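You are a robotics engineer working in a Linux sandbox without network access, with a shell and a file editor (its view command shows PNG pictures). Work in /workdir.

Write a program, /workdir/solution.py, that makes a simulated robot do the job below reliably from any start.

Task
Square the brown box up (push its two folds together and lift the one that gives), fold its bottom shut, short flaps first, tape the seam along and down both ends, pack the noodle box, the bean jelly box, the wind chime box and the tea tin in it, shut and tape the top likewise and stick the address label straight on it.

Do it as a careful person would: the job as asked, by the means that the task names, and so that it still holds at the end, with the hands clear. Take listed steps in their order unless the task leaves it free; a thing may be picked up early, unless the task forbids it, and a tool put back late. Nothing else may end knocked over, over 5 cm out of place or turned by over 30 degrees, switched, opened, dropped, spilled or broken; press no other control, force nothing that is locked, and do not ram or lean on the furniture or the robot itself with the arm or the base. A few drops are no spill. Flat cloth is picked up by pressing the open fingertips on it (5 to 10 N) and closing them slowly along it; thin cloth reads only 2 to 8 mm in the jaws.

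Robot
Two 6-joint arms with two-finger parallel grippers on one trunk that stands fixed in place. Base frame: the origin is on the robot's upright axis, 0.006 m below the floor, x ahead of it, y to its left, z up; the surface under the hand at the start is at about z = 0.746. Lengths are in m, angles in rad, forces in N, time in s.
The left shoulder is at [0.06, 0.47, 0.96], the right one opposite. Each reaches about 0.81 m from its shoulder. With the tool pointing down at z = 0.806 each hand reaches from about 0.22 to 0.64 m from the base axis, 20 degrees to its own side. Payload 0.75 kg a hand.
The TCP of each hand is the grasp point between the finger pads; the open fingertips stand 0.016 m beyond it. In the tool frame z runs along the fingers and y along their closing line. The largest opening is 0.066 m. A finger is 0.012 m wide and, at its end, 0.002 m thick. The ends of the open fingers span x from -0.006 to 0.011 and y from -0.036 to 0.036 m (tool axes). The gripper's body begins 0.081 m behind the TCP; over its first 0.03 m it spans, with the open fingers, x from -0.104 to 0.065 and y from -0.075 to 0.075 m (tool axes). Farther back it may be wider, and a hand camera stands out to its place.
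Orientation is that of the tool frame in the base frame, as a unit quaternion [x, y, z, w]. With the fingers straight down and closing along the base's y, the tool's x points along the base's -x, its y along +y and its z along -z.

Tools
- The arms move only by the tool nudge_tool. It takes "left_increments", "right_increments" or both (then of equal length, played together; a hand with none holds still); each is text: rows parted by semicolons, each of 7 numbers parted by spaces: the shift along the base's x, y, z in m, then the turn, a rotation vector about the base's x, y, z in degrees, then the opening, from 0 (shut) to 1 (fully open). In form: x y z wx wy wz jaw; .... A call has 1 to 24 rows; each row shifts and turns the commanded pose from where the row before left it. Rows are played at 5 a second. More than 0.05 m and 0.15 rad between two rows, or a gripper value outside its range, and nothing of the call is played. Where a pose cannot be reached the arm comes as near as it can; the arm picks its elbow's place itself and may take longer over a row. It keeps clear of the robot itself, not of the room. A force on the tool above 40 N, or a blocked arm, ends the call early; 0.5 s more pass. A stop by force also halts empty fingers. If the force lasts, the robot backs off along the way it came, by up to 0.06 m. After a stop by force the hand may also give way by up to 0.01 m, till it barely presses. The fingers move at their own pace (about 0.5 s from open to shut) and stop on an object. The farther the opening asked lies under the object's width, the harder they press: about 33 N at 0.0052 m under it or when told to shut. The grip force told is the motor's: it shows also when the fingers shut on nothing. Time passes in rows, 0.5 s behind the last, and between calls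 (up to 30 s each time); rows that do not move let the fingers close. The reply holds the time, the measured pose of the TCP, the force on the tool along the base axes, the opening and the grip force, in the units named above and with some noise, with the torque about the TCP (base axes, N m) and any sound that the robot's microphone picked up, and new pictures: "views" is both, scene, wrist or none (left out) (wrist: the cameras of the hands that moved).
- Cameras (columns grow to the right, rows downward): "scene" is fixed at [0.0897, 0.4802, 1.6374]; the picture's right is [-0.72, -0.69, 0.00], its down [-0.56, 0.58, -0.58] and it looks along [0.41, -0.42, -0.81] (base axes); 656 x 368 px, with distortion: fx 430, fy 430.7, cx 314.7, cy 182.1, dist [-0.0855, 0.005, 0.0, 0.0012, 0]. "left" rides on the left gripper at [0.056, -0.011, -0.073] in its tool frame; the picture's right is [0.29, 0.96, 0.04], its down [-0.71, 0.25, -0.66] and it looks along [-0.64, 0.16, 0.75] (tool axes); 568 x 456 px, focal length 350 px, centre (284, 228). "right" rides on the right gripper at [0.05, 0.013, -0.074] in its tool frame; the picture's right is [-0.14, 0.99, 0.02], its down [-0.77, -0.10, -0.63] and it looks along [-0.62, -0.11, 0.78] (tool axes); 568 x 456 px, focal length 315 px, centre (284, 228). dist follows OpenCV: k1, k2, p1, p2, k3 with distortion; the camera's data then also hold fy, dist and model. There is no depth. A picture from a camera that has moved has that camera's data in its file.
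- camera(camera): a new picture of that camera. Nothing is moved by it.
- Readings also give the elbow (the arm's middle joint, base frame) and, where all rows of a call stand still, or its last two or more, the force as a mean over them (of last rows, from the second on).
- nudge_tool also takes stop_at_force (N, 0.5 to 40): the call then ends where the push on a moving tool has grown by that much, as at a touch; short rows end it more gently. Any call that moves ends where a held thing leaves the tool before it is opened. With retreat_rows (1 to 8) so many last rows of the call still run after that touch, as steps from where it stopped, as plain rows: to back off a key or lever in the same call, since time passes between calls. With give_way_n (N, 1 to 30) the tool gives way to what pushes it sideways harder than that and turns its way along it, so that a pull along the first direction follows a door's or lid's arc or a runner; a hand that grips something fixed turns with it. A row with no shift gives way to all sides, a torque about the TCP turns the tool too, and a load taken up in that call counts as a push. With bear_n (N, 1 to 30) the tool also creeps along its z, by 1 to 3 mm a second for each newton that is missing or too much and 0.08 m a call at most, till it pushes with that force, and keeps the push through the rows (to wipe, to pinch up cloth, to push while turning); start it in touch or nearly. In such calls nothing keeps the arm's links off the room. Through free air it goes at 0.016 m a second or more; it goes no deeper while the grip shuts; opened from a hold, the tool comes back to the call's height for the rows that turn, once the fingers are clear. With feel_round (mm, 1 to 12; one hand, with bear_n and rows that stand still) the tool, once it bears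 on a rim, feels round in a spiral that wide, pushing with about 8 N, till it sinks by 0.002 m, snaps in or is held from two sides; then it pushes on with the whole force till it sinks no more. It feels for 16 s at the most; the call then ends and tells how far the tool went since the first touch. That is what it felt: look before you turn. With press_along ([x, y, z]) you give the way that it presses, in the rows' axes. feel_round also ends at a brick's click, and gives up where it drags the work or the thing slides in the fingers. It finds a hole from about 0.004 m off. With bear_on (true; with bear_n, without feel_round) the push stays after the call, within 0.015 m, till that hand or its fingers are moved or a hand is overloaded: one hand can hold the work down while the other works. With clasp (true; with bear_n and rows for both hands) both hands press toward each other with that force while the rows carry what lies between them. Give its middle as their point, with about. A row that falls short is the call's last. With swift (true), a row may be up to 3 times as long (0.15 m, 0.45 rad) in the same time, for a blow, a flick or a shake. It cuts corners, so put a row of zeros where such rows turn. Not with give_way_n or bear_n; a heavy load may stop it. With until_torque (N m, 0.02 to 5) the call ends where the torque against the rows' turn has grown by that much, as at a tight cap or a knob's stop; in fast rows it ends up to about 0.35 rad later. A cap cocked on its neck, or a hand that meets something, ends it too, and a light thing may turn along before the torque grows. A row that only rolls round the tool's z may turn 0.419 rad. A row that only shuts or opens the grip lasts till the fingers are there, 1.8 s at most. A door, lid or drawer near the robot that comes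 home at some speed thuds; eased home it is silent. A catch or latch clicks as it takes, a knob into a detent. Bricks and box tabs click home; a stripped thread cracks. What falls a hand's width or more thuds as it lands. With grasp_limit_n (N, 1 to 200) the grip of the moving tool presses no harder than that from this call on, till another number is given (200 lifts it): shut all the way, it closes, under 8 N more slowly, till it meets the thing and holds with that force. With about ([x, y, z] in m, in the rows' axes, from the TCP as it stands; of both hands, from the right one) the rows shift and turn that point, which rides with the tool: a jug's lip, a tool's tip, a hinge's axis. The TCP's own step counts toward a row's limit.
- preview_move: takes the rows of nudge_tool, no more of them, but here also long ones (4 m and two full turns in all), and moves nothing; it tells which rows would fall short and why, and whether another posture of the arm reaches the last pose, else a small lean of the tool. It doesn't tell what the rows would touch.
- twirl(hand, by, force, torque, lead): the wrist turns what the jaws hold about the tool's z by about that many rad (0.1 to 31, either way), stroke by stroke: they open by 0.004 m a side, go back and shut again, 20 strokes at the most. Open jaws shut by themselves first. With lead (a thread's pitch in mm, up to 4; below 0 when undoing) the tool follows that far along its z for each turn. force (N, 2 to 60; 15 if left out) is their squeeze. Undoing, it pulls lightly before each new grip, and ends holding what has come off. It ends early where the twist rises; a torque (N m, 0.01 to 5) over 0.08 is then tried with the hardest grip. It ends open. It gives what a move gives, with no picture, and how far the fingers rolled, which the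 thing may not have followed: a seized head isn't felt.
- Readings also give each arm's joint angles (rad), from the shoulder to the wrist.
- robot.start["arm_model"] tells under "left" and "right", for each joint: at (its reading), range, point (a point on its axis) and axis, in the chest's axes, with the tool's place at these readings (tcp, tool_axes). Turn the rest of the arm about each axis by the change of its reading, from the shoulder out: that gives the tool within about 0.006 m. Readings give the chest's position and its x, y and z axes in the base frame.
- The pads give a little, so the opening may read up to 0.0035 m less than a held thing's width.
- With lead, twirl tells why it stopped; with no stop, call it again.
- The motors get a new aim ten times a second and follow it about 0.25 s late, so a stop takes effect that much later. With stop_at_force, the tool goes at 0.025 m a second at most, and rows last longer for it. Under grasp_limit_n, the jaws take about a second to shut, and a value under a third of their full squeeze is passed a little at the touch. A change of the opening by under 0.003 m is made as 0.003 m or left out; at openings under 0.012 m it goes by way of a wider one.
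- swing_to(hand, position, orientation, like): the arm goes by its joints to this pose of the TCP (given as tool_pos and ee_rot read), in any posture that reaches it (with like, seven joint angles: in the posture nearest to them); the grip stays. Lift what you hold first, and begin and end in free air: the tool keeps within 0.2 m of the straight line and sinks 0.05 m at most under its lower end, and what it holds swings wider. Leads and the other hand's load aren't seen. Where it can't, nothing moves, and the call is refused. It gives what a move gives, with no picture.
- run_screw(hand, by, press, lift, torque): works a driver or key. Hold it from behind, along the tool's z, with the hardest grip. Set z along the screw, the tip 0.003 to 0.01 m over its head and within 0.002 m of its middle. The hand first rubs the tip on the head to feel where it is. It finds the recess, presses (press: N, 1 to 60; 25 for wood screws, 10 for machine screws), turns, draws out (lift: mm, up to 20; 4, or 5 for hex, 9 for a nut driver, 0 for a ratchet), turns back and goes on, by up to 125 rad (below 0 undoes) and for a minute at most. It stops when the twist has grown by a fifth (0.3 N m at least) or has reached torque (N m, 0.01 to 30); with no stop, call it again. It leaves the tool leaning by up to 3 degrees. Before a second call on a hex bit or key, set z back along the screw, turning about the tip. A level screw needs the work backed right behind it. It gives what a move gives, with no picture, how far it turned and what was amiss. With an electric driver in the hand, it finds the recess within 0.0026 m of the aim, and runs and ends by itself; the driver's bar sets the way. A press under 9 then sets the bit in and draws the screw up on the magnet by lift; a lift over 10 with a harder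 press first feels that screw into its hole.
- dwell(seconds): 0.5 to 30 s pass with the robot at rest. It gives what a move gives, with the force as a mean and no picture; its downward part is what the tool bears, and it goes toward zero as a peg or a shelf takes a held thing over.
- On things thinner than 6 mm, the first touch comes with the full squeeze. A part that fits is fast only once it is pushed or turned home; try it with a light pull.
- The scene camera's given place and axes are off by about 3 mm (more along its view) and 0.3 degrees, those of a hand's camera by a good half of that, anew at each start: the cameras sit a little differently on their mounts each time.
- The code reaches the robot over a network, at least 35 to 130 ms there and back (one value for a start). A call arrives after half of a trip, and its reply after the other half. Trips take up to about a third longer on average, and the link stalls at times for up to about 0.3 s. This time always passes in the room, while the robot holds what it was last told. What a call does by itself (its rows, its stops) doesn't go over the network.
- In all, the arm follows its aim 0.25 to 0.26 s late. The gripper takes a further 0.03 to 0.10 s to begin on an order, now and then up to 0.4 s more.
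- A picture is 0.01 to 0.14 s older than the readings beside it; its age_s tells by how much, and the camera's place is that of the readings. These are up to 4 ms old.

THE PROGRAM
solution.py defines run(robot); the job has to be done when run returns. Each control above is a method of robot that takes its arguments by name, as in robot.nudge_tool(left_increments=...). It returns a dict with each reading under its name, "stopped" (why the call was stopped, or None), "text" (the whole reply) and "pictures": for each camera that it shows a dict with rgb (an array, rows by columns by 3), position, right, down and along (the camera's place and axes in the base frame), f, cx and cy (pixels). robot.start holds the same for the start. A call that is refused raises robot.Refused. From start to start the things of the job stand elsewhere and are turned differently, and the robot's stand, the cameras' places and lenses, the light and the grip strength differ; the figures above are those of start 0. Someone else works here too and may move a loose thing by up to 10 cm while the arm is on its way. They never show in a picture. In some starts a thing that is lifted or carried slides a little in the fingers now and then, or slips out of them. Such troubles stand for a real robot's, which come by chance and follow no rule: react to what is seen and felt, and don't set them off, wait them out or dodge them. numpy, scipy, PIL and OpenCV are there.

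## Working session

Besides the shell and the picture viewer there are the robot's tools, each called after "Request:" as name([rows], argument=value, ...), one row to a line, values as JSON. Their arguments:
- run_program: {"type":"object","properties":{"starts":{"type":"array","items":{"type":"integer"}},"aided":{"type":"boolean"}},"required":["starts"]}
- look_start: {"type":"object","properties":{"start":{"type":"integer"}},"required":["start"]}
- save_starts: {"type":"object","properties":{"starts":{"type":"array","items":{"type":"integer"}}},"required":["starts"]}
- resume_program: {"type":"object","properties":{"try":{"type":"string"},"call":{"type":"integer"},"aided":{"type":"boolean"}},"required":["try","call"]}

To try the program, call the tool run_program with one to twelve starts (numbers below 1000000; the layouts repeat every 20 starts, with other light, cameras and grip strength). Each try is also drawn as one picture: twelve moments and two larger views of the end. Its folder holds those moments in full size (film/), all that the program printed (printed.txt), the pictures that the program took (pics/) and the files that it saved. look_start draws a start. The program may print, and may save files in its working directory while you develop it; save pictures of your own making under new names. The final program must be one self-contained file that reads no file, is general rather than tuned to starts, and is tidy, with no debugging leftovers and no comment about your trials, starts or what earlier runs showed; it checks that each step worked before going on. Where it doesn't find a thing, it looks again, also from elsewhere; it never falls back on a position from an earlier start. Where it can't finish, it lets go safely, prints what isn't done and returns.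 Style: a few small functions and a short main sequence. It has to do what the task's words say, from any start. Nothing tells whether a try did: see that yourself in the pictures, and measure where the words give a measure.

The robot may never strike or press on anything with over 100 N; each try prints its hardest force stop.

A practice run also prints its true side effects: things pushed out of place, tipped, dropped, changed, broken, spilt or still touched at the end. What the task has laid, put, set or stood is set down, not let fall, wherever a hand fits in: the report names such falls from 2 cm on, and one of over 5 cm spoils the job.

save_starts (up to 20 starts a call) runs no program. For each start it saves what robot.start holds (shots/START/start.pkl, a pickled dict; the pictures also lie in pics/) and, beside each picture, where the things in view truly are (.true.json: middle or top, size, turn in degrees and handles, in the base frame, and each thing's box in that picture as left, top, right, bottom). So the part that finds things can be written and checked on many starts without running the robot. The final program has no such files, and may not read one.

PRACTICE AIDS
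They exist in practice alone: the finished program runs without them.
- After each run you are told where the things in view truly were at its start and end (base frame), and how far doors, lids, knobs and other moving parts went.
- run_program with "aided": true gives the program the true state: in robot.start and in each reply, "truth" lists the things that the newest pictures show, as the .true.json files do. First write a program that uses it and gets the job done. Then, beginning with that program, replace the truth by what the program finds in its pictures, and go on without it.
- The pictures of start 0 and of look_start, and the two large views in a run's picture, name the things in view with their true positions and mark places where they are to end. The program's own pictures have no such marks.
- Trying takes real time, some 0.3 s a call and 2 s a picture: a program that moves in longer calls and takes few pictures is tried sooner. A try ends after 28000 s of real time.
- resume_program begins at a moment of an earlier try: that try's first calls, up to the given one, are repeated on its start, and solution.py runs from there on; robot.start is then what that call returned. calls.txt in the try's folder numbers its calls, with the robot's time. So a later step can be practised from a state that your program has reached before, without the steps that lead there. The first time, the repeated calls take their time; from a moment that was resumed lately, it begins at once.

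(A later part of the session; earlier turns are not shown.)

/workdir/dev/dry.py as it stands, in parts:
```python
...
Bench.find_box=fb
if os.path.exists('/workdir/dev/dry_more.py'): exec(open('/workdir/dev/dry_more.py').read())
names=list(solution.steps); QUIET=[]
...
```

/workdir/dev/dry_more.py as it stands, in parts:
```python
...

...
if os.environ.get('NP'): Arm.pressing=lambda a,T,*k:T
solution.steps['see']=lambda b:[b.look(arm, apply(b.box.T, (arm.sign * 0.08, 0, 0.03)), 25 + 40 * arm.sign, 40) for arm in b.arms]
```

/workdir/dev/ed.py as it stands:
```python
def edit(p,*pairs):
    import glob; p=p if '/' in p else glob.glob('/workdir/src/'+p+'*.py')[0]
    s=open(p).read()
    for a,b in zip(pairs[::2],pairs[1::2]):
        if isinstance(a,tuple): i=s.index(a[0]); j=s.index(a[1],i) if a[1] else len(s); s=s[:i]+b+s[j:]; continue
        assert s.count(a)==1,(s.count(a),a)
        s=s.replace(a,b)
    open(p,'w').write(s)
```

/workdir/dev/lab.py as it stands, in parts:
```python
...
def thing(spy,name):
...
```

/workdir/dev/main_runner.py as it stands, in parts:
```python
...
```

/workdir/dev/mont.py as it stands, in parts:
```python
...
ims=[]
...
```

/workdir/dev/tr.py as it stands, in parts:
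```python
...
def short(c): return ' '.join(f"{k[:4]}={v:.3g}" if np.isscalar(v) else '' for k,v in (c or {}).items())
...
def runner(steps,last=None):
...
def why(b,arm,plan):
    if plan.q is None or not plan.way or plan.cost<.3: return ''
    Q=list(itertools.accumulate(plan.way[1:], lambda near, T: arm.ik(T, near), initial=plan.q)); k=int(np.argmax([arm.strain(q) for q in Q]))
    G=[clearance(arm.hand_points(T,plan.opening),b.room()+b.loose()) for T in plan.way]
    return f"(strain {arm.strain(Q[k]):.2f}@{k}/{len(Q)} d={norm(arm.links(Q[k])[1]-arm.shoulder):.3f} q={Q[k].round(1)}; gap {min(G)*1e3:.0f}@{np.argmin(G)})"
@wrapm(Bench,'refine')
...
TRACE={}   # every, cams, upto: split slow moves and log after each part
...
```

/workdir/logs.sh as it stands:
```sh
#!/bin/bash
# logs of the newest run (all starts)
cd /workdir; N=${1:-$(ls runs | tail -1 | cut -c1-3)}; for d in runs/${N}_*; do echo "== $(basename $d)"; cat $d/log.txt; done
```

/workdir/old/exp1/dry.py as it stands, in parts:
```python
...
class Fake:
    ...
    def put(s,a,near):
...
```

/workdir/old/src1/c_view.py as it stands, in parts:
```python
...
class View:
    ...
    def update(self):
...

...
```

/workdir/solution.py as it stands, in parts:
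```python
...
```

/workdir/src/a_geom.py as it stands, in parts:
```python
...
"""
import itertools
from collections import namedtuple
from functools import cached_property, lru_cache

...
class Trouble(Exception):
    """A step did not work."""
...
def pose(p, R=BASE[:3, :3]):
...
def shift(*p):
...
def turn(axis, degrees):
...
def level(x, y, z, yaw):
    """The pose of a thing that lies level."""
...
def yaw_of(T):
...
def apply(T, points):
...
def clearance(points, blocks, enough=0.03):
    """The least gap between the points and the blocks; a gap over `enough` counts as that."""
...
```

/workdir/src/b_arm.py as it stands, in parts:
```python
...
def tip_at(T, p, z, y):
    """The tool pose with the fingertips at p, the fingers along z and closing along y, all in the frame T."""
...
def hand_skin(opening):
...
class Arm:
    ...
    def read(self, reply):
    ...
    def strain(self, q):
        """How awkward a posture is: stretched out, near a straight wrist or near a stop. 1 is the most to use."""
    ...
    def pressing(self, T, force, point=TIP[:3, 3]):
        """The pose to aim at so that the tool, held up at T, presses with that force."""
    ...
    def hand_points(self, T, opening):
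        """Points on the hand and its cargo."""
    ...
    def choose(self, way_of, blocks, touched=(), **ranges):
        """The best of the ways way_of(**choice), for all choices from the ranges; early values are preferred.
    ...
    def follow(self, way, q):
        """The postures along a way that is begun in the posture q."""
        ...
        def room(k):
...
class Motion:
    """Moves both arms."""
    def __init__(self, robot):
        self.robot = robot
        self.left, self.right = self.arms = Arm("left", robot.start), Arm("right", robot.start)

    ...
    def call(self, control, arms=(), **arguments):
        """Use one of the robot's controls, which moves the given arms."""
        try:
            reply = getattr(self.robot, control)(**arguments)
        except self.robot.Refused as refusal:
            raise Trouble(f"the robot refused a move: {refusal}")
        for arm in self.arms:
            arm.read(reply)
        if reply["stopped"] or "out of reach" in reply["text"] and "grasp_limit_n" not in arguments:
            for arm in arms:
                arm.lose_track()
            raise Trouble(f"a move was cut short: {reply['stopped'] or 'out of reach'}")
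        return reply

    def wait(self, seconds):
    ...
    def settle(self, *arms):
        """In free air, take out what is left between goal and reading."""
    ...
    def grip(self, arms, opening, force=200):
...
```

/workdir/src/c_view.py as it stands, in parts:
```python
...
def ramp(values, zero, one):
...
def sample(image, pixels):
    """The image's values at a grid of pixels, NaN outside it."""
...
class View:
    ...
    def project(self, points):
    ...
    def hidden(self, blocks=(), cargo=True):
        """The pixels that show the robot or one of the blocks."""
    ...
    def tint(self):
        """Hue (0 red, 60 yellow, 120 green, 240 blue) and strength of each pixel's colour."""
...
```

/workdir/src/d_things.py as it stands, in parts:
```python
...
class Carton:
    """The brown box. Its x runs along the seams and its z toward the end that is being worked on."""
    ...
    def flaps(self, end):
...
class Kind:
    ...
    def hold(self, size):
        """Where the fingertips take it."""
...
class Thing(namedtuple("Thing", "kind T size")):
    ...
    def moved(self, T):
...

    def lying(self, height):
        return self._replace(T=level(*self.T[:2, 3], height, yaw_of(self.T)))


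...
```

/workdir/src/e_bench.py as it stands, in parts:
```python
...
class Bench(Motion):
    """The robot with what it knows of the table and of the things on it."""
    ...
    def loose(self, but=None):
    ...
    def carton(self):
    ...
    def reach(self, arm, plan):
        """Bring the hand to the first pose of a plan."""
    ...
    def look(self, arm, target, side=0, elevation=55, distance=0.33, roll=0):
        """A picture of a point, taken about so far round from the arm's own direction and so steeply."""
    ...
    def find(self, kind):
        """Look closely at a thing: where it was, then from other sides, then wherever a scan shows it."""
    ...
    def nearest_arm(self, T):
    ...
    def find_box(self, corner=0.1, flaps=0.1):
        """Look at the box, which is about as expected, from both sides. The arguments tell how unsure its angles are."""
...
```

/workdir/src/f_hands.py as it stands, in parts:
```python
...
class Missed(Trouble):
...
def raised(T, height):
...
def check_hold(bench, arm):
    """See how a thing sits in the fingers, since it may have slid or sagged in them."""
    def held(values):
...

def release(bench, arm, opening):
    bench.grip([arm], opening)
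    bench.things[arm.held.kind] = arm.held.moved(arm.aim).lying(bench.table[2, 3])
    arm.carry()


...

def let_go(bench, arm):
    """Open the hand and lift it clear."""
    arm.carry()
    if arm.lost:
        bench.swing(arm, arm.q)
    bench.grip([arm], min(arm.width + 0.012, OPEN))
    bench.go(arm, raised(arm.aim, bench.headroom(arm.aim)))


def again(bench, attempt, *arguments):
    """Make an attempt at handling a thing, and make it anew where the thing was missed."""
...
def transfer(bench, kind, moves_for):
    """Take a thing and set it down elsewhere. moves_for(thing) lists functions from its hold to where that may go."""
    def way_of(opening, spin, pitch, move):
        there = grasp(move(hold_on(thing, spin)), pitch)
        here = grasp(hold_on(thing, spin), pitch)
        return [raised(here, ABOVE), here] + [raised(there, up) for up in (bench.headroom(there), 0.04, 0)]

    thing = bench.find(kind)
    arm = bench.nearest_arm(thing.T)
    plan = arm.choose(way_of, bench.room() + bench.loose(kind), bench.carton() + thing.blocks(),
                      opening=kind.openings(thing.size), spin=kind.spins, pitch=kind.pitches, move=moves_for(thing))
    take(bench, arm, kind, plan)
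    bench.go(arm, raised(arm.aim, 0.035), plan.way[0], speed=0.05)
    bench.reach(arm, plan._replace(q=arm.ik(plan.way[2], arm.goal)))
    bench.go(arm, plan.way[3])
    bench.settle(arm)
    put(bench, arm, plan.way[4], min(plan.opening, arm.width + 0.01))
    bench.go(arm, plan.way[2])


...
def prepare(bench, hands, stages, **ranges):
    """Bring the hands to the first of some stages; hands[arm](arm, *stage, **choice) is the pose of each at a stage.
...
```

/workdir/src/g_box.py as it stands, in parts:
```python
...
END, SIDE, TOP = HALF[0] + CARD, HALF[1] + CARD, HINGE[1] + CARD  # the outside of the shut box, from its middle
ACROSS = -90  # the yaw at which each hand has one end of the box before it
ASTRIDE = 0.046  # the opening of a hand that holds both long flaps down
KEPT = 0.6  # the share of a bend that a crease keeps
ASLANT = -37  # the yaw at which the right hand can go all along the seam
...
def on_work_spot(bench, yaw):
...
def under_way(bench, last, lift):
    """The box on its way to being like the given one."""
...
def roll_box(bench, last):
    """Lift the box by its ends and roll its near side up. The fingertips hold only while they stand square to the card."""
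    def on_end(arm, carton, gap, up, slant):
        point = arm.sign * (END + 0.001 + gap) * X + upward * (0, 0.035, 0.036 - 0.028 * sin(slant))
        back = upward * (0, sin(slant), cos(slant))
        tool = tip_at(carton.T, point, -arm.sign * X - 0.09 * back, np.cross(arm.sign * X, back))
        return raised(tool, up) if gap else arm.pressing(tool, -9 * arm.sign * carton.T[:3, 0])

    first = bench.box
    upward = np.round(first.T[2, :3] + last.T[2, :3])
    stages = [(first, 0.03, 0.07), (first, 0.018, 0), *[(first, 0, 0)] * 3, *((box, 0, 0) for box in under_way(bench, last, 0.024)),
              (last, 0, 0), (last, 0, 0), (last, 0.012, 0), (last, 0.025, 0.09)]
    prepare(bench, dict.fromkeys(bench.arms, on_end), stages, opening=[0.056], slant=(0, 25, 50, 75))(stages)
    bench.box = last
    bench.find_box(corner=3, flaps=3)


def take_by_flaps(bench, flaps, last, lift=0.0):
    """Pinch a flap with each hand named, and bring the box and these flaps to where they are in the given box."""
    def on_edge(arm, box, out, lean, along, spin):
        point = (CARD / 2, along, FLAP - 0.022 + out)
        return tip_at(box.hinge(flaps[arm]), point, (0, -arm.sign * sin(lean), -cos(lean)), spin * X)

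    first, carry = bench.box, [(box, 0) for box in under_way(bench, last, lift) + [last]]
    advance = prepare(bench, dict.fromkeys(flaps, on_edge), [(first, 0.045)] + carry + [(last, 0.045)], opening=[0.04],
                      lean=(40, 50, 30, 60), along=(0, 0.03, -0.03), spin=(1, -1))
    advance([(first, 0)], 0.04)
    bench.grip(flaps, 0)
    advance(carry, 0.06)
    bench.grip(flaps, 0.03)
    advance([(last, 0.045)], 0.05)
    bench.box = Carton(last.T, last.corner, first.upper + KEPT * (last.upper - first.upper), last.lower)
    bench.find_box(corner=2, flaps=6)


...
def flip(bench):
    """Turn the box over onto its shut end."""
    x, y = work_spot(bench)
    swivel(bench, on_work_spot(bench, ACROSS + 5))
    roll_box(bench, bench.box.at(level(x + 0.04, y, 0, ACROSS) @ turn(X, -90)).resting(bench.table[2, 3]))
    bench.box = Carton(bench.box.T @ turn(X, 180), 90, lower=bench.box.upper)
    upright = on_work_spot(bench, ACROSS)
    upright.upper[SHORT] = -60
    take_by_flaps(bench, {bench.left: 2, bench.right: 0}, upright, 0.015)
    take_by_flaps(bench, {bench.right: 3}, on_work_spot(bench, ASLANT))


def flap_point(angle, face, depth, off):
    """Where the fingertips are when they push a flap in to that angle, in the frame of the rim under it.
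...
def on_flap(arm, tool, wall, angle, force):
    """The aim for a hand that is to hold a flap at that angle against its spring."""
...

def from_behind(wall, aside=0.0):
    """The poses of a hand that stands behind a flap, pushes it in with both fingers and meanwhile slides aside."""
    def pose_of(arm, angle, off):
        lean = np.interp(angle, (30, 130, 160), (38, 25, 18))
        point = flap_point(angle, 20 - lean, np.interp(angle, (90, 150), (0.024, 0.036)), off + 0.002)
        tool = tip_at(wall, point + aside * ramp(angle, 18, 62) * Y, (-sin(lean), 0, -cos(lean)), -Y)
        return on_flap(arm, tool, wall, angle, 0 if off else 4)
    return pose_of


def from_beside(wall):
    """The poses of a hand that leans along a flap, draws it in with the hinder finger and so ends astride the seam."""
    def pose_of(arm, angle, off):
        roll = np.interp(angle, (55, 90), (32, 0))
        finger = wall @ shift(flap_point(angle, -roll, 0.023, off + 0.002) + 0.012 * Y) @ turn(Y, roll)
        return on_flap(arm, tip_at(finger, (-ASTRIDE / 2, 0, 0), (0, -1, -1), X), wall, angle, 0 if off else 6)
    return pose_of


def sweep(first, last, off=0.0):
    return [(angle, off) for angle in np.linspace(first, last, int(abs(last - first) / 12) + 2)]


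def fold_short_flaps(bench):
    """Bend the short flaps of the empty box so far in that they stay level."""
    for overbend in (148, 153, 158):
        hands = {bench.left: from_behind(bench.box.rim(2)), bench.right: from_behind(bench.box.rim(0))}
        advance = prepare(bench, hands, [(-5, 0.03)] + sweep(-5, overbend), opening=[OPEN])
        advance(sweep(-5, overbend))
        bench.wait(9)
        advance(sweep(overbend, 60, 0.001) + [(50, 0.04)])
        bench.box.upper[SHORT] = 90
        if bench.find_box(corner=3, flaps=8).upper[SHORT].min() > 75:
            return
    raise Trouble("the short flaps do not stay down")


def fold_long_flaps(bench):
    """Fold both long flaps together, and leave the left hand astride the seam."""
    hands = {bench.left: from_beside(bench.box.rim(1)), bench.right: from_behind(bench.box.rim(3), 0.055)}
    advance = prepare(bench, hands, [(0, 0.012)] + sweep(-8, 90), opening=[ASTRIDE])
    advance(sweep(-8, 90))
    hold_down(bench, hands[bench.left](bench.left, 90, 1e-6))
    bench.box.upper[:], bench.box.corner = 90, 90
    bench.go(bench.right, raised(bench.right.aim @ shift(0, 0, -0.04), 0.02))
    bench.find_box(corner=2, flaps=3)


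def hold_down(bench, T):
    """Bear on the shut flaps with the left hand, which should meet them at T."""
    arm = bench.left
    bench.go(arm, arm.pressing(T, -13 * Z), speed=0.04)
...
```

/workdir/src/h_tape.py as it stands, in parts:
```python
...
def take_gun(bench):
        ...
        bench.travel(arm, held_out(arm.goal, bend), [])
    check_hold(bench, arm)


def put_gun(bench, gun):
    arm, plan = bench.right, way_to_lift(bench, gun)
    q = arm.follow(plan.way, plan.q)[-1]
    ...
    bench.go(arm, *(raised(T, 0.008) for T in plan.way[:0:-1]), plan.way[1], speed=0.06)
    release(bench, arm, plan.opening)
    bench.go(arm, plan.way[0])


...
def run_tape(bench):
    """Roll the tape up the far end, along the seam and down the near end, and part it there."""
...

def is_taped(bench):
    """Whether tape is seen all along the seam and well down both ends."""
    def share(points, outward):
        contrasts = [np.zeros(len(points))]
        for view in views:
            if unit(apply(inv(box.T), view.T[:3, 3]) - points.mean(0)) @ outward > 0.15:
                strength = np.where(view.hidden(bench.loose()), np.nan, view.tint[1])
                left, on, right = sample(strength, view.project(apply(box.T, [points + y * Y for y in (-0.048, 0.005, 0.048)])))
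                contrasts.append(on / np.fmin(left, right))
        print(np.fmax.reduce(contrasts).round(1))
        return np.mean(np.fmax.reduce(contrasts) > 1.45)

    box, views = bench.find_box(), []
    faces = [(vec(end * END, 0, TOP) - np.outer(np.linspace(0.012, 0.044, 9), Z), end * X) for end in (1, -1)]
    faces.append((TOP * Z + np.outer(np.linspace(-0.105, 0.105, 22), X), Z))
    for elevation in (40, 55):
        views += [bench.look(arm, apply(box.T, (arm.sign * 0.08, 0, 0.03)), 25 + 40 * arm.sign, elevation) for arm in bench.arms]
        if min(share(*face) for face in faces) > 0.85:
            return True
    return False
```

Request:
resume_program(try="092_start19", call=417, aided=true)

```text
start 19: the program ran to its end; ended at 755 s after 141 calls; force stops 0; side effects: none; picture: runs/093_start19/film.png
truly, at the start (base frame, m): brown box middle [0.409, 0.058, 0.737], turned -84.0 degrees; noodle box middle [0.474, 0.418, 0.751], turned 100.0 degrees; brown box inside top [0.365, 0.054, 0.819], turned -84.0 degrees; bean jelly box middle [0.222, 0.46, 0.75], turned -173.0 degrees; wind chime box middle [0.298, 0.264, 0.762], turned -18.0 degrees; tea tin middle [0.319, -0.286, 0.77], turned -88.0 degrees; address label middle [0.536, 0.302, 0.81], turned -84.0 degrees; brown box back bottom flap middle [0.334, -0.11, 0.746], turned to 0.0 degrees (shut 90.0, open 0.0); brown box front bottom flap middle [0.318, 0.049, 0.737], turned to 0.0 degrees (shut 90.0, open 0.0); brown box back wall middle [0.425, -0.101, 0.746], turned to 178.0 degrees (shut 90.0, open 0.0); brown box left bottom flap middle [0.319, 0.085, 0.744], turned to 0.0 degrees (shut 90.0, open 0.0); brown box left wall middle [0.406, 0.093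, 0.744], turned to 2.0 degrees (shut 90.0, open 0.0); brown box back top flap middle [0.516, -0.092, 0.746], turned to 0.0 degrees (shut 90.0, open 0.0); brown box front top flap middle [0.5, 0.067, 0.737], turned to 0.0 degrees (shut 90.0, open 0.0); brown box left top flap middle [0.493, 0.102, 0.744], turned to 0.0 degrees (shut 90.0, open 0.0); label feeder middle [0.562, 0.304, 0.773], turned -84.0 degrees
truly, at the end (base frame, m): brown box middle [0.467, 0.043, 0.787], turned -37.0 degrees; noodle box middle [0.474, 0.418, 0.751], turned 100.0 degrees; brown box inside top [0.418, -0.022, 0.743], turned -37.0 degrees; bean jelly box middle [0.222, 0.46, 0.75], turned -173.0 degrees; wind chime box middle [0.298, 0.264, 0.762], turned -18.0 degrees; tea tin middle [0.319, -0.286, 0.77], turned -88.0 degrees; address label middle [0.536, 0.302, 0.81], turned -84.0 degrees; brown box left top flap middle [0.307, 0.062, 0.87], turned to -28.3 degrees (shut 90.0, open 0.0); brown box back top flap middle [0.364, -0.083, 0.879], turned to 0.3 degrees (shut 90.0, open 0.0); brown box front top flap middle [0.468, 0.044, 0.879], turned to -1.3 degrees (shut 90.0, open 0.0); brown box left wall middle [0.322, 0.05, 0.787], turned to 92.1 degrees (shut 90.0, open 0.0); brown box back wall middle [0.364, -0.084, 0.787], turned to 87.9 degrees (shut 90.0, open 0.0); brown box right top flap middle [0.524, -0.103, 0.87], turned to -29.0 degrees (shut 90.0, open 0.0); brown box left bottom flap middle [0.354, 0.024, 0.741], turned to 89.9 degrees (shut 90.0, open 0.0); brown box back bottom flap middle [0.388, -0.051, 0.737], turned to 90.2 degrees (shut 90.0, open 0.0); brown box right wall middle [0.509, -0.091, 0.787], turned to 92.1 degrees (shut 90.0, open 0.0)
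truly, parts that move: brown box back bottom flap turns from 90 (shut) to 0 (open) degrees: 0 at the start, 0 to 90.3 on the way, 90.2 at the end; brown box front bottom flap turns from 90 (shut) to 0 (open) degrees: 0 at the start, 0 to 90.2 on the way, 90.1 at the end; brown box back wall turns from 90 (shut) to 0 (open) degrees: 178 at the start, 87.8 to 178 on the way, 87.9 at the end; brown box left bottom flap turns from 90 (shut) to 0 (open) degrees: 0 at the start, 0 to 90 on the way, 89.9 at the end; brown box left wall turns from 90 (shut) to 0 (open) degrees: 2 at the start, 2 to 92.2 on the way, 92.1 at the end; brown box back top flap turns from 90 (shut) to 0 (open) degrees: 0 at the start, 0 to 2.1 on the way, 0.3 at the end; brown box front top flap turns from 90 (shut) to 0 (open) degrees: 0 at the start, -1.5 to 0 on the way, -1.3 at the end; brown box left top flap turns from 90 (shut) to 0 (open) degrees: 0 at the start, -56.6 to 1.7 on the way, -28.3 at the end
```

```bash
cd /workdir && ./logs.sh | cut -c1-170
```

```text
== 093_start19
  box [80] moved [ 8. -4.] 1 c=92 [90 91 90 91] err [ 5. -6.  1.] -0.5 c=92 b[90 90 90 90] t[0 3 0 -0]
  > [0. 0. 0. 0. 0. 0. 0. 0. 0.]
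  > [2.6 2.5 2.5 2.4 2.4 2.4 2.3 2.3 2.3]
  > [2.5 2.5 2.5 2.4 2.4 2.3 2.3 2.3 2.4 2.3 2.3 2.4 2.3 2.4 2.3 2.4 2.4 2.4 2.3 2.4 2.4 5.5]
  > [0. 0. 0. 0. 0. 0. 0. 0. 0.]
  > [2.6 2.5 2.5 2.4 2.4 2.4 2.3 2.3 2.3]
  > [2.5 2.5 2.5 2.5 2.5 2.5 2.5 2.5 2.5 2.5 2.5 2.5 2.4 2.4 2.5 2.5 2.5 2.5 2.5 2.5 2.6 5.5]
taped False
CKPT see 093_start19 442 t=613
  plan left 0.10 open=0.066 lean=25 back=24 
  plan right 0.04 open=0.066 lean=25 back=12 
   3/12 #447 c=92 b[90 90 90 90] t[0 3 0 -0] [ 0.436 -0.044  0.867] -26 [-0. -0.  1.] l[1 1 1][-8 15  1] r[ 2 -1  1][-8 -7  2]
   6/12 #450 c=92 b[90 90 90 90] t[0 3 0 -0] [ 0.427 -0.035  0.867] -50 [ 0.   -0.01  1.  ] l[ 2  2 -1][-13  13   0] r[ 2 -3 -1][16  7 -3]
   9/12 #453 c=92 b[90 90 90 90] t[0 3 0 -0] [ 0.417 -0.023  0.867] -76 [0. 0. 1.] l[2 2 0][-14  11  -1] r[-1 -1  0][11  8 -4]
   12/12 #456 c=92 b[90 90 90 90] t[0 3 0 -0] [ 0.414 -0.019  0.867] -84 [ 0. -0.  1.] l[ 1 -1 -1][-2 -1 -8] r[-1  0 -1][ 1  1 -9]
  box [93] moved [-0.  0.] 1 c=92 [90 91 90 91] err [ 6. -6.  1.] -0.3 c=92 b[90 90 90 90] t[0 3 0 0]
  plan left 0.12 open=0.056 slan=75 
  plan right 0.05 open=0.056 slan=0 
   3/17 #472 c=92 b[90 90 90 90] t[0 3 0 -1] [ 0.417 -0.017  0.867] -85 [0. 0. 1.] l[9 7 3][-12  24  11] r[ 6 -8  2][-11 -21   7]
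   6/17 #475 c=92 b[90 90 90 90] t[0 3 0 -2] [ 0.419 -0.018  0.889] -86 [ 0. -0.  1.] l[10  7  1][  9   8 -14] r[ 6 -8  1][ 10 -11 -10]
   9/17 #478 c=92 b[90 90 90 90] t[0 3 0 -1] [ 0.433 -0.017  0.911] -87 [-0.   -0.62  0.78] l[11 10 -1][-10  18   0] r[ 7 -9  1][-14 -16   4]
   12/17 #481 c=92 b[90 90 90 90] t[0 3 0 -1] [ 0.446 -0.019  0.865] -89 [ 0.02 -0.97  0.22] l[12 12 -2][-14  17   4] r[  9 -14   3][-14 -16   7]
   15/17 #484 c=92 b[90 90 90 90] t[0 3 0 -1] [ 0.453 -0.019  0.82 ] -89 [ 0.01 -1.    0.  ] l[12 12  4][-14  17   9] r[ 12 -15   6][-14 -19  10]
   17/17 #487 c=92 b[90 90 90 90] t[0 3 0 -1] [ 0.449 -0.018  0.819] -89 [-0. -1.  0.] l[ 1 -2  2][15 -4 -9] r[0 1 3][15  5 -8]
  box [89] moved [-5.  1.] 1 c=92 [90 88 89 91] err [ 6. -6.  1.] -0.3 c=92 b[90 90 90 90] t[0 1 0 -1]
  plan left 0.14 open=0.04 lean=40 alon=0 spin=1 
  plan right 0.09 open=0.04 lean=40 alon=0 spin=-1 
   1/1 #503 c=92 b[90 90 90 90] t[0 1 0 -1] [ 0.449 -0.018  0.819] -89 [-0. -1. -0.] l[ 0 -1  2][-5 12  5] r[0 1 2][ -5 -10   5]
   3/9 #507 c=92 b[90 90 90 90] t[-16 1 -15 -1] [ 0.437 -0.019  0.843] -89 [ 0.02 -0.89 -0.45] l[-2 -2 -2][ -1  -2 -11] r[-1  2  1][ 0  1 -9]
   6/9 #510 c=92 b[90 90 90 90] t[-41 1 -40 -1] [ 0.421 -0.021  0.83 ] -88 [ 0.01 -0.42 -0.91] l[-2 -2  0][-15   6  -1] r[0 1 2][-15  -4   0]
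   9/9 #513 c=92 b[90 90 90 90] t[-58 1 -57 -1] [ 0.412 -0.022  0.79 ] -88 [ 0.01  0.01 -1.  ] l[ 0 -2  2][-18   7   6] r[0 0 2][-3 -1  5]
   1/1 #517 c=92 b[90 90 90 90] t[-29 1 -35 -1] [0.411 0.015 0.787] -90 [-0.  0. -1.] l[ 0 -2  0][17 -6 -8] r[-2  1  0][19  5 -7]
  box [77] moved [-4. 34.] 0 c=88 [-34   1 -29   0] err [ 6. -5.  3.] -0.0 c=92 b[90 90 90 90] t[-29 1 -28 -1]
  plan right 0.10 open=0.04 lean=40 alon=0 spin=1 
   1/1 #532 c=92 b[90 90 90 90] t[-29 1 -28 -1] [0.411 0.015 0.787] -90 [ 0. -0. -1.] r[0 2 2][2 2 6]
   3/9 #536 c=92 b[90 90 90 90] t[-29 0 -28 -1] [0.412 0.005 0.787] -75 [-0. -0. -1.] r[0 2 2][-12 -11   1]
   6/9 #539 c=92 b[90 90 90 90] t[-29 0 -28 -1] [ 0.413 -0.011  0.787] -52 [ 0.  0. -1.] r[-1  0  2][-15 -11   0]
   9/9 #542 c=92 b[90 90 90 90] t[-29 0 -28 -1] [ 0.416 -0.02   0.787] -37 [-0. -0. -1.] r[0 1 2][-17 -12   0]
   1/1 #546 c=92 b[90 90 90 90] t[-29 0 -28 -1] [ 0.416 -0.02   0.787] -37 [ 0.  0. -1.] r[-1  0 -1][-1 -1 -8]
  box [84] moved [ 1. -1.] -0 c=88 [-29  -2 -29   3] err [ 6. -5.  3.] -0.4 c=92 b[90 90 90 90] t[-29 0 -28 -1]
CKPT flip 093_start19 558 t=755
```

```bash
cd /workdir && ls runs/093_start19/pics/*.png | head -12 | tr '\n' ' '; python3 dev/mont.py tmp/a.png 2 0.7 $(ls runs/093_start19/pics/*right.png | sed -n 2,3p); cat old/exp1/exp_stick.py | cut -c1-220 | head -40
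```

```text
runs/093_start19/pics/477_left.png runs/093_start19/pics/481_right.png runs/093_start19/pics/483_scene.png runs/093_start19/pics/484_scene.png runs/093_start19/pics/485_left.png runs/093_start19/pics/486_right.png runs/093_start19/pics/489_left.png runs/093_start19/pics/492_right.png runs/093_start19/pics/495_left.png runs/093_start19/pics/498_right.png runs/093_start19/pics/504_scene.png runs/093_start19/pics/507_scene.png import sys; sys.path.insert(0,'/workdir/dev')
from lab import *
@guard
def run(robot):
    m,spy,e=load(robot); L,R=m.arms
    Lb=flat(.36,.036,.9175,-90)
    def hold(y,z,p=30): return tip(Lb,(0,y,z),(0,cos(p),-sin(p)),Z)
    def press(y,z,x=0): return tip(Lb,(x,y,z),(-sin(35),0,-cos(35)),-Y)
    def rep(s,cams=('left',)):
        for c in cams: spy.camera(camera=c)
        t=spy.truth.get('address label',{})
        log(s,spy.n,{k:v for k,v in t.items() if k not in('name','box','size')},L.width,err(L),err(R),R.force)
    R.jaw=0
    m.by_joints({R:R.ik(press(.07,.08,.1),R.goal)})
    m.go(L,*[hold(y,z) for y,z in ((-.025,.07),(-.027,.055),(-.034,.04),(-.039,.025))],speed=.03); rep('down')
    m.go(R,press(.04,.04)); m.settle(R); m.go(R,press(.04,-.008),speed=.03); rep('pressed',('scene',))
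    m.set_jaw(L,.013); rep('open')
    m.go(L,hold(-.05,.027),speed=.03); rep('back')
    m.go(L,hold(-.075,.03),speed=.03); rep('back')
    m.go(L,hold(-.12,.08),speed=.03); rep('up')
    m.go(R,press(.04,.04)); rep('off')
    save(m,'label3',**e)
    for y in (0,-.04):
        m.go(R,press(y,.03),press(y,-.008),speed=.05); m.go(R,press(y,.03)); rep('press %.2f'%y,('right',))
```

View /workdir/tmp/a.png

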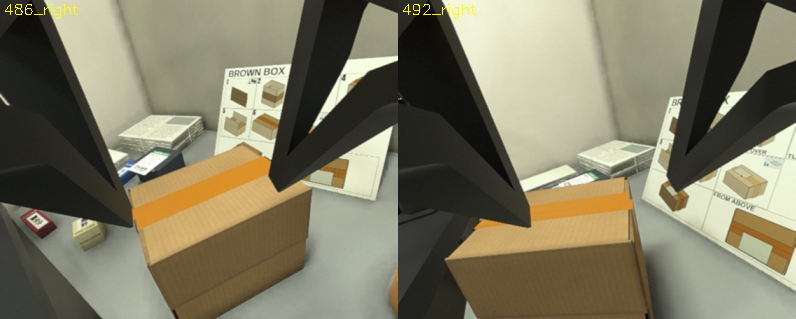

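```bash
cd /workdir && cat > tmp/e.py <<'EOF'
import sys; sys.path.insert(0,'/workdir/dev')
from ed import edit
edit('b',"        self.robot = robot\n","        self.robot, self.heard = robot, []\n",
"            arm.read(reply)\n        if reply","            arm.read(reply)\n        self.heard += re.findall(r\"\\w+\", \"\".join(re.findall(r\"heard:(.*)\", reply[\"text\"])))\n        if reply")
edit('a',"import itertools\n","import itertools\nimport re\n")
edit('d','''    def lying(self, height):
        return self._replace(T=level(*self.T[:2, 3], height, yaw_of(self.T)))''','''    def lying(self):
        return self._replace(T=level(*self.T[:3, 3], yaw_of(self.T)))''')
edit('f',("def release(","def let_go"),'''def release(bench, arm, T, opening):
    """Let go of what the hand holds, which has come to rest with the tool at T."""
    bench.grip([arm], opening)
    bench.things[arm.held.kind] = arm.held.moved(T).lying()
    arm.carry()


''',"    put(bench, arm, plan.way[4], min(plan.opening, arm.width + 0.01))\n    bench.go(arm, plan.way[2])",
'''    bench.go(arm, raised(plan.way[4], 0.012), speed=0.05)
    bench.go(arm, raised(plan.way[4], -0.003), speed=0.025)
    release(bench, arm, plan.way[4], min(plan.opening, arm.width + 0.01))
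    bench.go(arm, plan.way[3], plan.way[2], speed=0.07)''')
edit('g',"KEPT = 0.6  #","KEPT = 0.55  #",
("    first, carry = bench.box, [(box, 0) for box in under_way","    bench.find_box(corner=2, flaps=6)"),
'''    first = bench.box
    rested = Carton(last.T, last.corner, first.upper + KEPT * (last.upper - first.upper), last.lower)
    carry = [(box, 0) for box in under_way(bench, last, lift) + [last]]
    advance = prepare(bench, dict.fromkeys(flaps, on_edge), [(first, 0.045)] + carry + [(rested, 0.045)], opening=[0.04],
                      lean=(40, 50, 30, 60), along=(0, 0.03, -0.03), spin=(1, -1))
    advance([(first, 0)], 0.04)
    bench.grip(flaps, 0)
    advance(carry, 0.06)
    bench.wait(6)
    advance([(rested, 0)], 0.06)
    bench.grip(flaps, 0.03)
    advance([(rested, 0.045)], 0.05)
    bench.box = rested
''',"upright.upper[SHORT] = -60","upright.upper[SHORT] = -70",
("def from_behind(","def sweep"),'''def from_behind(wall, aside=0.0):
    """The poses of a hand that stands behind a flap, pushes it in with both fingers and meanwhile slides aside."""
    def pose_of(arm, angle, off):
        lean = np.interp(angle, (-40, 0, 30, 130, 160), (20, 38, 38, 25, 18))
        point = flap_point(angle, 20 - lean, np.interp(angle, (90, 150), (0.024, 0.036)), off + 0.002)
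        tool = tip_at(wall, point + aside * ramp(angle, 18, 62) * Y, (-sin(lean), 0, -cos(lean)), -Y)
        return on_flap(arm, tool, wall, angle, 0 if off else 4)
    return pose_of


def from_beside(wall, lean, opening=ASTRIDE, along=(0.012, 0.012), last_roll=0):
    """The poses of a hand that leans along a flap, has it between the fingers and draws it in with the hinder one."""
    def pose_of(arm, angle, off):
        roll = np.interp(angle, (-40, 0, 55, 90), (last_roll, 32, 32, last_roll))
        finger = wall @ shift(flap_point(angle, -roll, 0.023, off + 0.002) + np.interp(angle, (40, 80), along) * Y) @ turn(Y, roll)
        tool = tip_at(finger, (-opening / 2, 0, 0), (0, -sin(lean), -cos(lean)), np.sign(lean) * X)
        return on_flap(arm, tool, wall, angle, 0 if off else 6)
    return pose_of


''',"from_beside(bench.box.rim(1)), bench.right: from_behind(bench.box.rim(3), 0.055)}","from_beside(bench.box.rim(1), 45), bench.right: from_behind(bench.box.rim(3), 0.055)}",
("    hold_down(bench, hands[bench.left]","def hold_down"),'''    hold_seam(bench)


def hold_seam(bench):
    """Let the left hand, which has come to stand astride the seam, take over both long flaps."""
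    hold_down(bench, from_beside(bench.box.rim(1), 45)(bench.left, 90, 1e-6))
    bench.box.upper[:] = 90
    bench.go(bench.right, raised(bench.right.aim @ shift(0, 0, -0.04), 0.02))
    bench.find_box(corner=2, flaps=3)


''')
open('/workdir/src/g_box.py','a').write('''def spread_flaps(bench):
    """Bend the long flaps outward, to make room for the hands."""
    hands = {arm: from_beside(bench.box.rim(k) @ level(CARD, 0, 0, 180), -45) for arm, k in zip(bench.arms, LONG)}
    advance = prepare(bench, hands, [(0, 0.012)] + sweep(-8, 90), opening=[ASTRIDE])
    advance(sweep(-8, 90))
    bench.wait(8)
    advance(sweep(90, 35, 0.001))
    bench.box.upper[LONG] = -90 * KEPT
    if bench.find_box(flaps=8).upper.max() > -20:
        raise Trouble("the flaps do not stay open")


def pack(bench, kind):
    """The flat boxes go one on the other at the near side, and the small things beside them."""
    def moves_for(thing):
        side = bench.nearest_arm(thing.T).sign
        height = kind.hold(thing.size)[2] - HINGE[0] + (bench.things[NOODLES].size[2] if kind is JELLY else 0)
        if kind in (NOODLES, JELLY):
            places = [level(0, y, height, yaw) for y in (-0.018, -0.013) for yaw in (0, 180)]
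        else:
            places = [level(side * x, 0.045, height, yaw) for x in (0.05, 0.043) for yaw in (90, -90)]
        return [lambda hold, place=place: bench.box.T @ place for place in places]

    again(bench, transfer, kind, moves_for)


def span_short_flaps(bench):
    """Fold the short flaps of the full box, and leave the left hand spanning the gap between them."""
    box, left, right = bench.box, bench.left, bench.right
    hands = {left: from_beside(box.rim(2), -10, OPEN, (-0.012, -0.045), 18), right: from_beside(box.rim(0), -40, OPEN, (0.012, -0.03))}
    first = box.upper[SHORT].mean()
    advance = prepare(bench, hands, [(first, 0.02)] + sweep(first - 8, 99), opening=[OPEN])
    advance(sweep(first - 8, 99))
    bench.wait(5)
    spanning = shift(0.041 * box.T[:3, 0]) @ hands[left](left, 99, 1e-6)
    bench.go(left, left.pressing(spanning, -3 * Z), left.pressing(raised(spanning, -0.012), -9 * Z), speed=0.04)
    left.busy, box.upper[SHORT] = True, 90
    bench.go(right, raised(right.aim @ shift(0, 0, -0.05), 0.03), speed=0.06)


def shut_top(bench):
    """Fold the short flaps, then one long flap after the other; one hand always holds the box down."""
    box, left, right = bench.box, bench.left, bench.right
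    span_short_flaps(bench)
    for arm, k, poses in ((right, 3, from_behind(box.rim(3), 0.055)), (left, 1, from_beside(box.rim(1), 45))):
        stages = sweep(box.upper[k] - 8, 90)
        prepare(bench, {arm: poses}, [(box.upper[k], 0.015)] + stages, opening=[ASTRIDE])(stages)
        box.upper[k] = 90
        if arm is right:
            bench.go(right, right.pressing(right.aim, -9 * Z), speed=0.04)
            bench.go(left, raised(left.aim, 0.09), speed=0.06)
    hold_seam(bench)


''')
edit('h',"    release(bench, arm, plan.opening)","    release(bench, arm, plan.way[1], plan.opening)",
("def is_taped",None),'''def is_taped(bench):
    """Whether tape is seen all along the seam and well down the near end."""
    def share(points):
        grid = apply(box.T, [points + y * Y for y in (-0.048, 0.005, 0.048)])
        left, on, right = np.stack([sample(np.where(view.hidden(), np.nan, view.tint[1]), view.project(grid)) for view in views], 1)
        print(np.fmax.reduce(on / np.fmin(left, right)).round(1))
        return np.mean(np.fmax.reduce(on / np.fmin(left, right)) > 1.45)

    box = bench.find_box()
    views = [bench.look(bench.left, apply(box.T, (-0.05, 0, 0.03)), side, 42, 0.36) for side in (-20, 0)]
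    return min(share(np.linspace((-END, 0, TOP - 0.012), (-END, 0, TOP - 0.044), 9)),
               share(np.linspace((-0.105, 0, TOP), (0.105, 0, TOP), 22))) > 0.85


def tape_seam(bench):
    gun = take_gun(bench)
    run_tape(bench)
    bench.go(bench.left, raised(bench.left.at, 0.04))
    bench.left.busy = False
    if not is_taped(bench):
        raise Trouble("the tape does not lie all along the seam")
    put_gun(bench, gun)


''',"    check_hold(bench, arm)\n\n\ndef put_gun","    check_hold(bench, arm)\n    return bench.things[GUN]\n\n\ndef put_gun")
open('/workdir/src/i_label.py','w').write('''# ---------------------------------------------------------------- the label

def on_label(sheet, y, z, pitch, spin):
    """The left hand at the near end of a label, with one finger over it and one under it."""
    return tip_at(sheet, (0, y, z), (0, cos(pitch), -sin(pitch)), spin * Z)


def take_label(bench):
    def way_of(opening, pitch, spin):
        sheet = bench.things[LABEL].T @ SHEET.T
        return [on_label(sheet, y, z, pitch, spin) for y, z in ((-0.08, 0.075), (-0.075, 0.01), (-0.043, -0.002), (-0.06, 0.02), (-0.1, 0.11))]

    arm = bench.left
    bench.find(LABEL)
    plan = arm.choose(way_of, bench.room() + bench.carton() + bench.loose(LABEL), opening=[0.033], pitch=(25, 32, 40), spin=(1, -1))
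    bench.reach(arm, plan)
    bench.go(arm, plan.way[1])
    bench.settle(arm)
    bench.go(arm, plan.way[2], speed=0.04)
    bench.grip([arm], 0)
    bench.go(arm, *plan.way[3:], speed=0.05)
    return plan.choice["spin"]


def stick_label(bench):
    """Lay the label's far end on the box and hold it there, draw the fingers off its near end and smooth it down."""
    def smoothing(y, z, force=0):
        return right.pressing(tip_at(sheet, (0, y, z), (-sin(35), 0, -cos(35)), -Y), -force * Z)

    left, right = bench.arms
    sheet = bench.box.T @ level(0, -0.041, TOP, -90)
    spin = take_label(bench)
    way = [on_label(sheet, y, z, 30, spin) for y, z in ((-0.05, 0.13), (-0.025, 0.07), (-0.027, 0.055), (-0.034, 0.04), (-0.039, 0.025))]
    bench.reach(left, left.choose(lambda opening: way, [], opening=[0]))
    bench.go(left, *way[1:], speed=0.04)
    bench.reach(right, right.choose(lambda opening: [smoothing(0.04, 0.05), smoothing(0.04, 0)], [], opening=[0]))
    bench.go(right, smoothing(0.04, 0), smoothing(0.04, 0, 6), speed=0.04)
    bench.grip([left], 0.013)
    bench.go(left, *(on_label(sheet, y, z, 30, spin) for y, z in ((-0.05, 0.027), (-0.075, 0.03), (-0.14, 0.09))), speed=0.04)
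    bench.go(right, smoothing(-0.047, 0, 6), smoothing(-0.047, 0.04), speed=0.05)
    bench.find_box()


''')
open('/workdir/dev/main_runner.py','w').write('''import sys; sys.path.insert(0,'/workdir/dev')
from tr import *
Motion.heard=[]
steps=dict(survey=Bench.survey,square=square_up,stand=lambda b:roll_box(b,on_work_spot(b,ACROSS)),short=fold_short_flaps,turn=lambda b:take_by_flaps(b,{b.right:3},on_work_spot(b,ASLANT)),
 long=fold_long_flaps,see=tape_seam,flip=flip,spread=spread_flaps,noodles=lambda b:pack(b,NOODLES),jelly=lambda b:pack(b,JELLY),chime=lambda b:pack(b,CHIME),tin=lambda b:pack(b,TIN),
 top=shut_top,tape2=tape_seam,label=stick_label)
TRACE.update(every=4)
run=runner(steps,'tin')
''')
open('/workdir/dev/tr.py','a').write('''def show_tape(m,T,c,r):
    R=m.right; t=m.robot.truth['red tape gun']; H=R.at@R.held.T; v=np.subtract(t['centre'],t['handles'][0])@H[:3,:3]
    tw=np.degrees(np.arctan2(v[1],v[0]))-10.2; G=pose(t['centre'],H[:3,:3])@turn(Z,tw); P=apply(inv(T)@G,ROLLER.T[:3,3]-(0,0,.029))
    return f"rol {((P-(0,0,TOP))*1e3).round()} tw {tw:.0f} dr {np.degrees(v[2]/.095):.0f} w {R.width*1e3:.1f} tq {np.dot(r['right_torque'],R.at[:3,2]):.2f} box {((T-m.box.T)[:3,3]*1e3).round()} {yaw_of(T):.0f}"
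''')
edit('/workdir/dev/dry_more.py',("solution.steps['see']",None),"lab.is_taped=lambda b:b.find_box()\n")
EOF
python3 tmp/e.py; cp dev/main_runner.py solution.py; python3 dev/dry.py flip:label 19 0 -v | tr '|' '\n' | cut -c1-170
```

```text
0 t=349 cpu=4 [flip] 
 plan left 0.13 open=0.066 lean=25 back=24 
 plan right 0.06 open=0.066 lean=25 back=0 
 plan left 0.08 open=0.056 slan=25 
 plan right 0.05 open=0.056 slan=0 
 plan left 0.30 open=0.04 lean=40 alon=0 spin=1 (strain 0.72@10/11 d=0.554 q=[0.4 0.8 1.  0.8 1.8 0.1]; gap 26@0) 
 plan right 0.15 open=0.04 lean=40 alon=0 spin=-1 
 plan right 0.12 open=0.04 lean=40 alon=-0.03 spin=1 
 plan left 1.03 open=0.046 (strain 1.12@10/11 d=0.451 q=[ 0.7  0.6  1.7 -0.1  0.2  0.1]; gap 30@0) 
 plan right inf 
 FAIL [spread] the right hand has no room or no reach @spread_flaps>prepare>reach
19 t=375 cpu=5 [flip] 
 plan left 0.10 open=0.066 lean=25 back=24 
 plan right 0.06 open=0.066 lean=25 back=0 
 plan left 0.12 open=0.056 slan=75 
 plan right 0.05 open=0.056 slan=0 
 plan left 0.30 open=0.04 lean=50 alon=0.03 spin=1 
 plan right 0.13 open=0.04 lean=40 alon=0 spin=-1 
 plan right 0.10 open=0.04 lean=40 alon=0 spin=1 
 [spread] 
 plan left 1.39 open=0.046 (strain 1.25@10/11 d=0.448 q=[ 0.7  0.6  1.7 -0.2  0.1  0.2]; gap 30@0) 
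 plan right 1.54 open=0.046 (strain 1.28@0/11 d=0.596 q=[ 0.7  1.1  0.6  0.7  2.1 -1.4]; gap 30@0) 
 HANDS -24 spread_flaps:265>prepare:144>reach:47 24/25 
 HANDS -22 spread_flaps:266>advance:132 0/15 
 plan left 2.08 open=0.065 spin=180 pitc=60  (strain 0.15@2/5 d=0.462 q=[ 1.1  0.4  1.6  1.9 -0.4 -1.7]; gap 1@1) 
 FAIL [noodles] the left hand has no room or no reach @pack>again>transfer>take>reach
```

```bash
cd /workdir && cat > tmp/e.py <<'EOF'
import sys; sys.path.insert(0,'/workdir/dev')
from ed import edit
edit('a',"cached_property, lru_cache","cached_property, lru_cache, partial")
edit('g',("def from_behind(","def sweep"),'''def from_behind(wall, arm, angle, off, aside=0.0):
    """The pose of a hand that stands behind a flap, pushes it in with both fingers and meanwhile slides aside."""
    lean = np.interp(angle, (-40, 0, 30, 130, 160), (20, 38, 38, 25, 18))
    point = flap_point(angle, 20 - lean, np.interp(angle, (90, 150), (0.024, 0.036)), off + 0.002)
    tool = tip_at(wall, point + aside * ramp(angle, 18, 62) * Y, (-sin(lean), 0, -cos(lean)), -Y)
    return on_flap(arm, tool, wall, angle, 0 if off else 4)


def from_beside(wall, arm, angle, off, lean=45, roll=32, last_roll=0, width=ASTRIDE, along=(0.012, 0.012)):
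    """The pose of a hand that leans along a flap, has it between the fingers and draws it in with the hinder one."""
    roll = np.interp(angle, (-40, 0, 55, 90), (last_roll, roll, roll, last_roll))
    finger = wall @ shift(flap_point(angle, -roll, 0.023, off + 0.002) + np.interp(angle, (40, 80), along) * Y) @ turn(Y, roll)
    tool = tip_at(finger, (-width / 2, 0, 0), (0, -sin(lean), -cos(lean)), np.sign(lean) * X)
    return on_flap(arm, tool, wall, angle, 0 if off else 6)


''',
"{bench.left: from_behind(bench.box.rim(2)), bench.right: from_behind(bench.box.rim(0))}","{bench.left: partial(from_behind, bench.box.rim(2)), bench.right: partial(from_behind, bench.box.rim(0))}",
"{bench.left: from_beside(bench.box.rim(1), 45), bench.right: from_behind(bench.box.rim(3), 0.055)}","on_long_flaps(bench)",
"def fold_long_flaps(",'''def on_long_flaps(bench):
    return {bench.left: partial(from_beside, bench.box.rim(1)), bench.right: partial(from_behind, bench.box.rim(3), aside=0.055)}


def fold_long_flaps(''',
"from_beside(bench.box.rim(1), 45)(bench.left, 90, 1e-6)","from_beside(bench.box.rim(1), bench.left, 90, 1e-6)",
'''    hands = {arm: from_beside(bench.box.rim(k) @ level(CARD, 0, 0, 180), -45) for arm, k in zip(bench.arms, LONG)}
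    advance = prepare(bench, hands, [(0, 0.012)] + sweep(-8, 90), opening=[ASTRIDE])''',
'''    hands = {arm: partial(from_beside, bench.box.rim(k) @ level(CARD, 0, 0, 180), along=(0, 0)) for arm, k in zip(bench.arms, LONG)}
    advance = prepare(bench, hands, [(0, 0.012)] + sweep(-8, 90), opening=[ASTRIDE], lean=(-25, -15, -35), roll=(-10, -20, 0))''',
'''    hands = {left: from_beside(box.rim(2), -10, OPEN, (-0.012, -0.045), 18), right: from_beside(box.rim(0), -40, OPEN, (0.012, -0.03))}''',
'''    hands = {left: partial(from_beside, box.rim(2), lean=10, last_roll=18, width=OPEN, along=(-0.012, -0.045)),
             right: partial(from_beside, box.rim(0), lean=-35, roll=10, width=OPEN, along=(0.012, -0.03))}''',
"    for arm, k, poses in ((right, 3, from_behind(box.rim(3), 0.055)), (left, 1, from_beside(box.rim(1), 45))):","    for arm, k in ((right, 3), (left, 1)):",
"{arm: poses}","{arm: on_long_flaps(bench)[arm]}",
"lean=45, roll=32, last_roll=0, width=ASTRIDE, along=(0.012, 0.012)):","lean=45, spin=1, roll=32, last_roll=0, width=ASTRIDE, along=(0.012, 0.012)):",
"np.sign(lean) * X","spin * np.sign(lean) * X","lean=10, last_roll=18","lean=-10, spin=-1, last_roll=18")
edit('/workdir/dev/tr.py',"    return f\"(strain","    C=[clearance(apply(T,(lambda p:p[p[:,2]<-.03])(hand_skin(round(plan.opening,3)))),b.carton()) for T in plan.way]\n    return f\"(card {min(C)*1e3:.0f}@{np.argmin(C)} strain")
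EOF
python3 tmp/e.py; python3 dev/dry.py spread:label 19 0 -v | tr '|' '\n' | cut -c1-170
```

```text
0 t=375 cpu=5 [spread] 
 plan left 0.05 open=0.046 lean=-25 roll=-10 
 plan right 0.03 open=0.046 lean=-25 roll=-10 
 plan left 2.06 open=0.065 spin=0 pitc=60  (card -2@3 strain 0.12@2/5 d=0.467 q=[ 1.1  0.4  1.6  2.  -0.4 -1.7]; gap 1@1) 
 FAIL [noodles] the left hand has no room or no reach @pack>again>transfer>take>reach
19 t=369 cpu=5 [spread] 
 plan left 0.04 open=0.046 lean=-25 roll=-10 
 plan right 0.03 open=0.046 lean=-25 roll=-10 
 plan left 2.08 open=0.065 spin=180 pitc=60  (card -2@3 strain 0.15@2/5 d=0.462 q=[ 1.1  0.4  1.6  1.9 -0.4 -1.7]; gap 1@1) 
 FAIL [noodles] the left hand has no room or no reach @pack>again>transfer>take>reach
```

```bash
cd /workdir && cat >> dev/dry_more.py <<'EOF'
if os.environ.get('TAB'):
    _ch=Arm.choose
    def ch(a,way_of,blocks,touched=(),**R):
        p=_ch(a,way_of,blocks,touched,**R); key=os.environ['TAB']
        if key in R and p.cost>float(os.environ.get('MIN',1)):
            for v in R[key]:
                q=_ch(a,way_of,blocks,touched,**{**R,key:[v]})
                if q.q is None: print(v,'inf'); continue
                P=hand_skin(round(q.opening,3)); P=P[P[:,2]<-.03]
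                print(v,'%.2f'%q.cost,tr.short(q.choice),'strain',np.round([a.strain(k) for k in a.follow(q.way,q.q)],1),'gap',[int(1e3*clearance(a.hand_points(T,q.opening),blocks)) for T in q.way],'touch',[int(1e3*clearance(apply(T,P),touched)) for T in q.way])
        return p
    Arm.choose=ch
EOF
TAB=pitch python3 dev/dry.py spread:label 19 | cut -c1-170
```

```text
0 inf
10 inf
-10 inf
20 2.92 open=0.065 spin=0 pitc=20  strain [0.8 0.9 1.2 0.7 0.6] gap [30, 0, 30, 30, 30] touch [30, 22, 30, 8, -1]
-20 2.90 open=0.065 spin=0 pitc=-20  strain [0.  0.8 1.1 0.6 0.6] gap [30, 10, 30, 30, 30] touch [30, 21, 30, -1, -1]
30 2.17 open=0.059 spin=0 pitc=30  strain [0.8 0.9 0.7 0.3 0.3] gap [30, 3, 30, 30, 30] touch [30, 15, 30, 2, 0]
-30 2.12 open=0.065 spin=180 pitc=-30  strain [0.4 0.3 0.7 0.2 0.2] gap [30, 1, 30, 30, 30] touch [30, 15, 30, 0, -1]
45 1.97 open=0.065 spin=180 pitc=45  strain [0.5 0.  0.1 0.5 0.6] gap [30, 25, 30, 30, 30] touch [30, 9, 30, -1, -1]
60 1.92 open=0.065 spin=180 pitc=60  strain [0.  0.  0.1 0.  0. ] gap [30, 29, 30, 30, 30] touch [30, 0, 30, -1, -1]
19 t=369 cpu=5 plan left 2.08 open=0.065 spin=180 pitc=60  (card -2@3 strain 0.15@2/5 d=0.462 q=[ 1.1  0.4  1.6  1.9 -0.4 -1.7]; gap 1@1) | FAIL [noodles] the left hand h
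```

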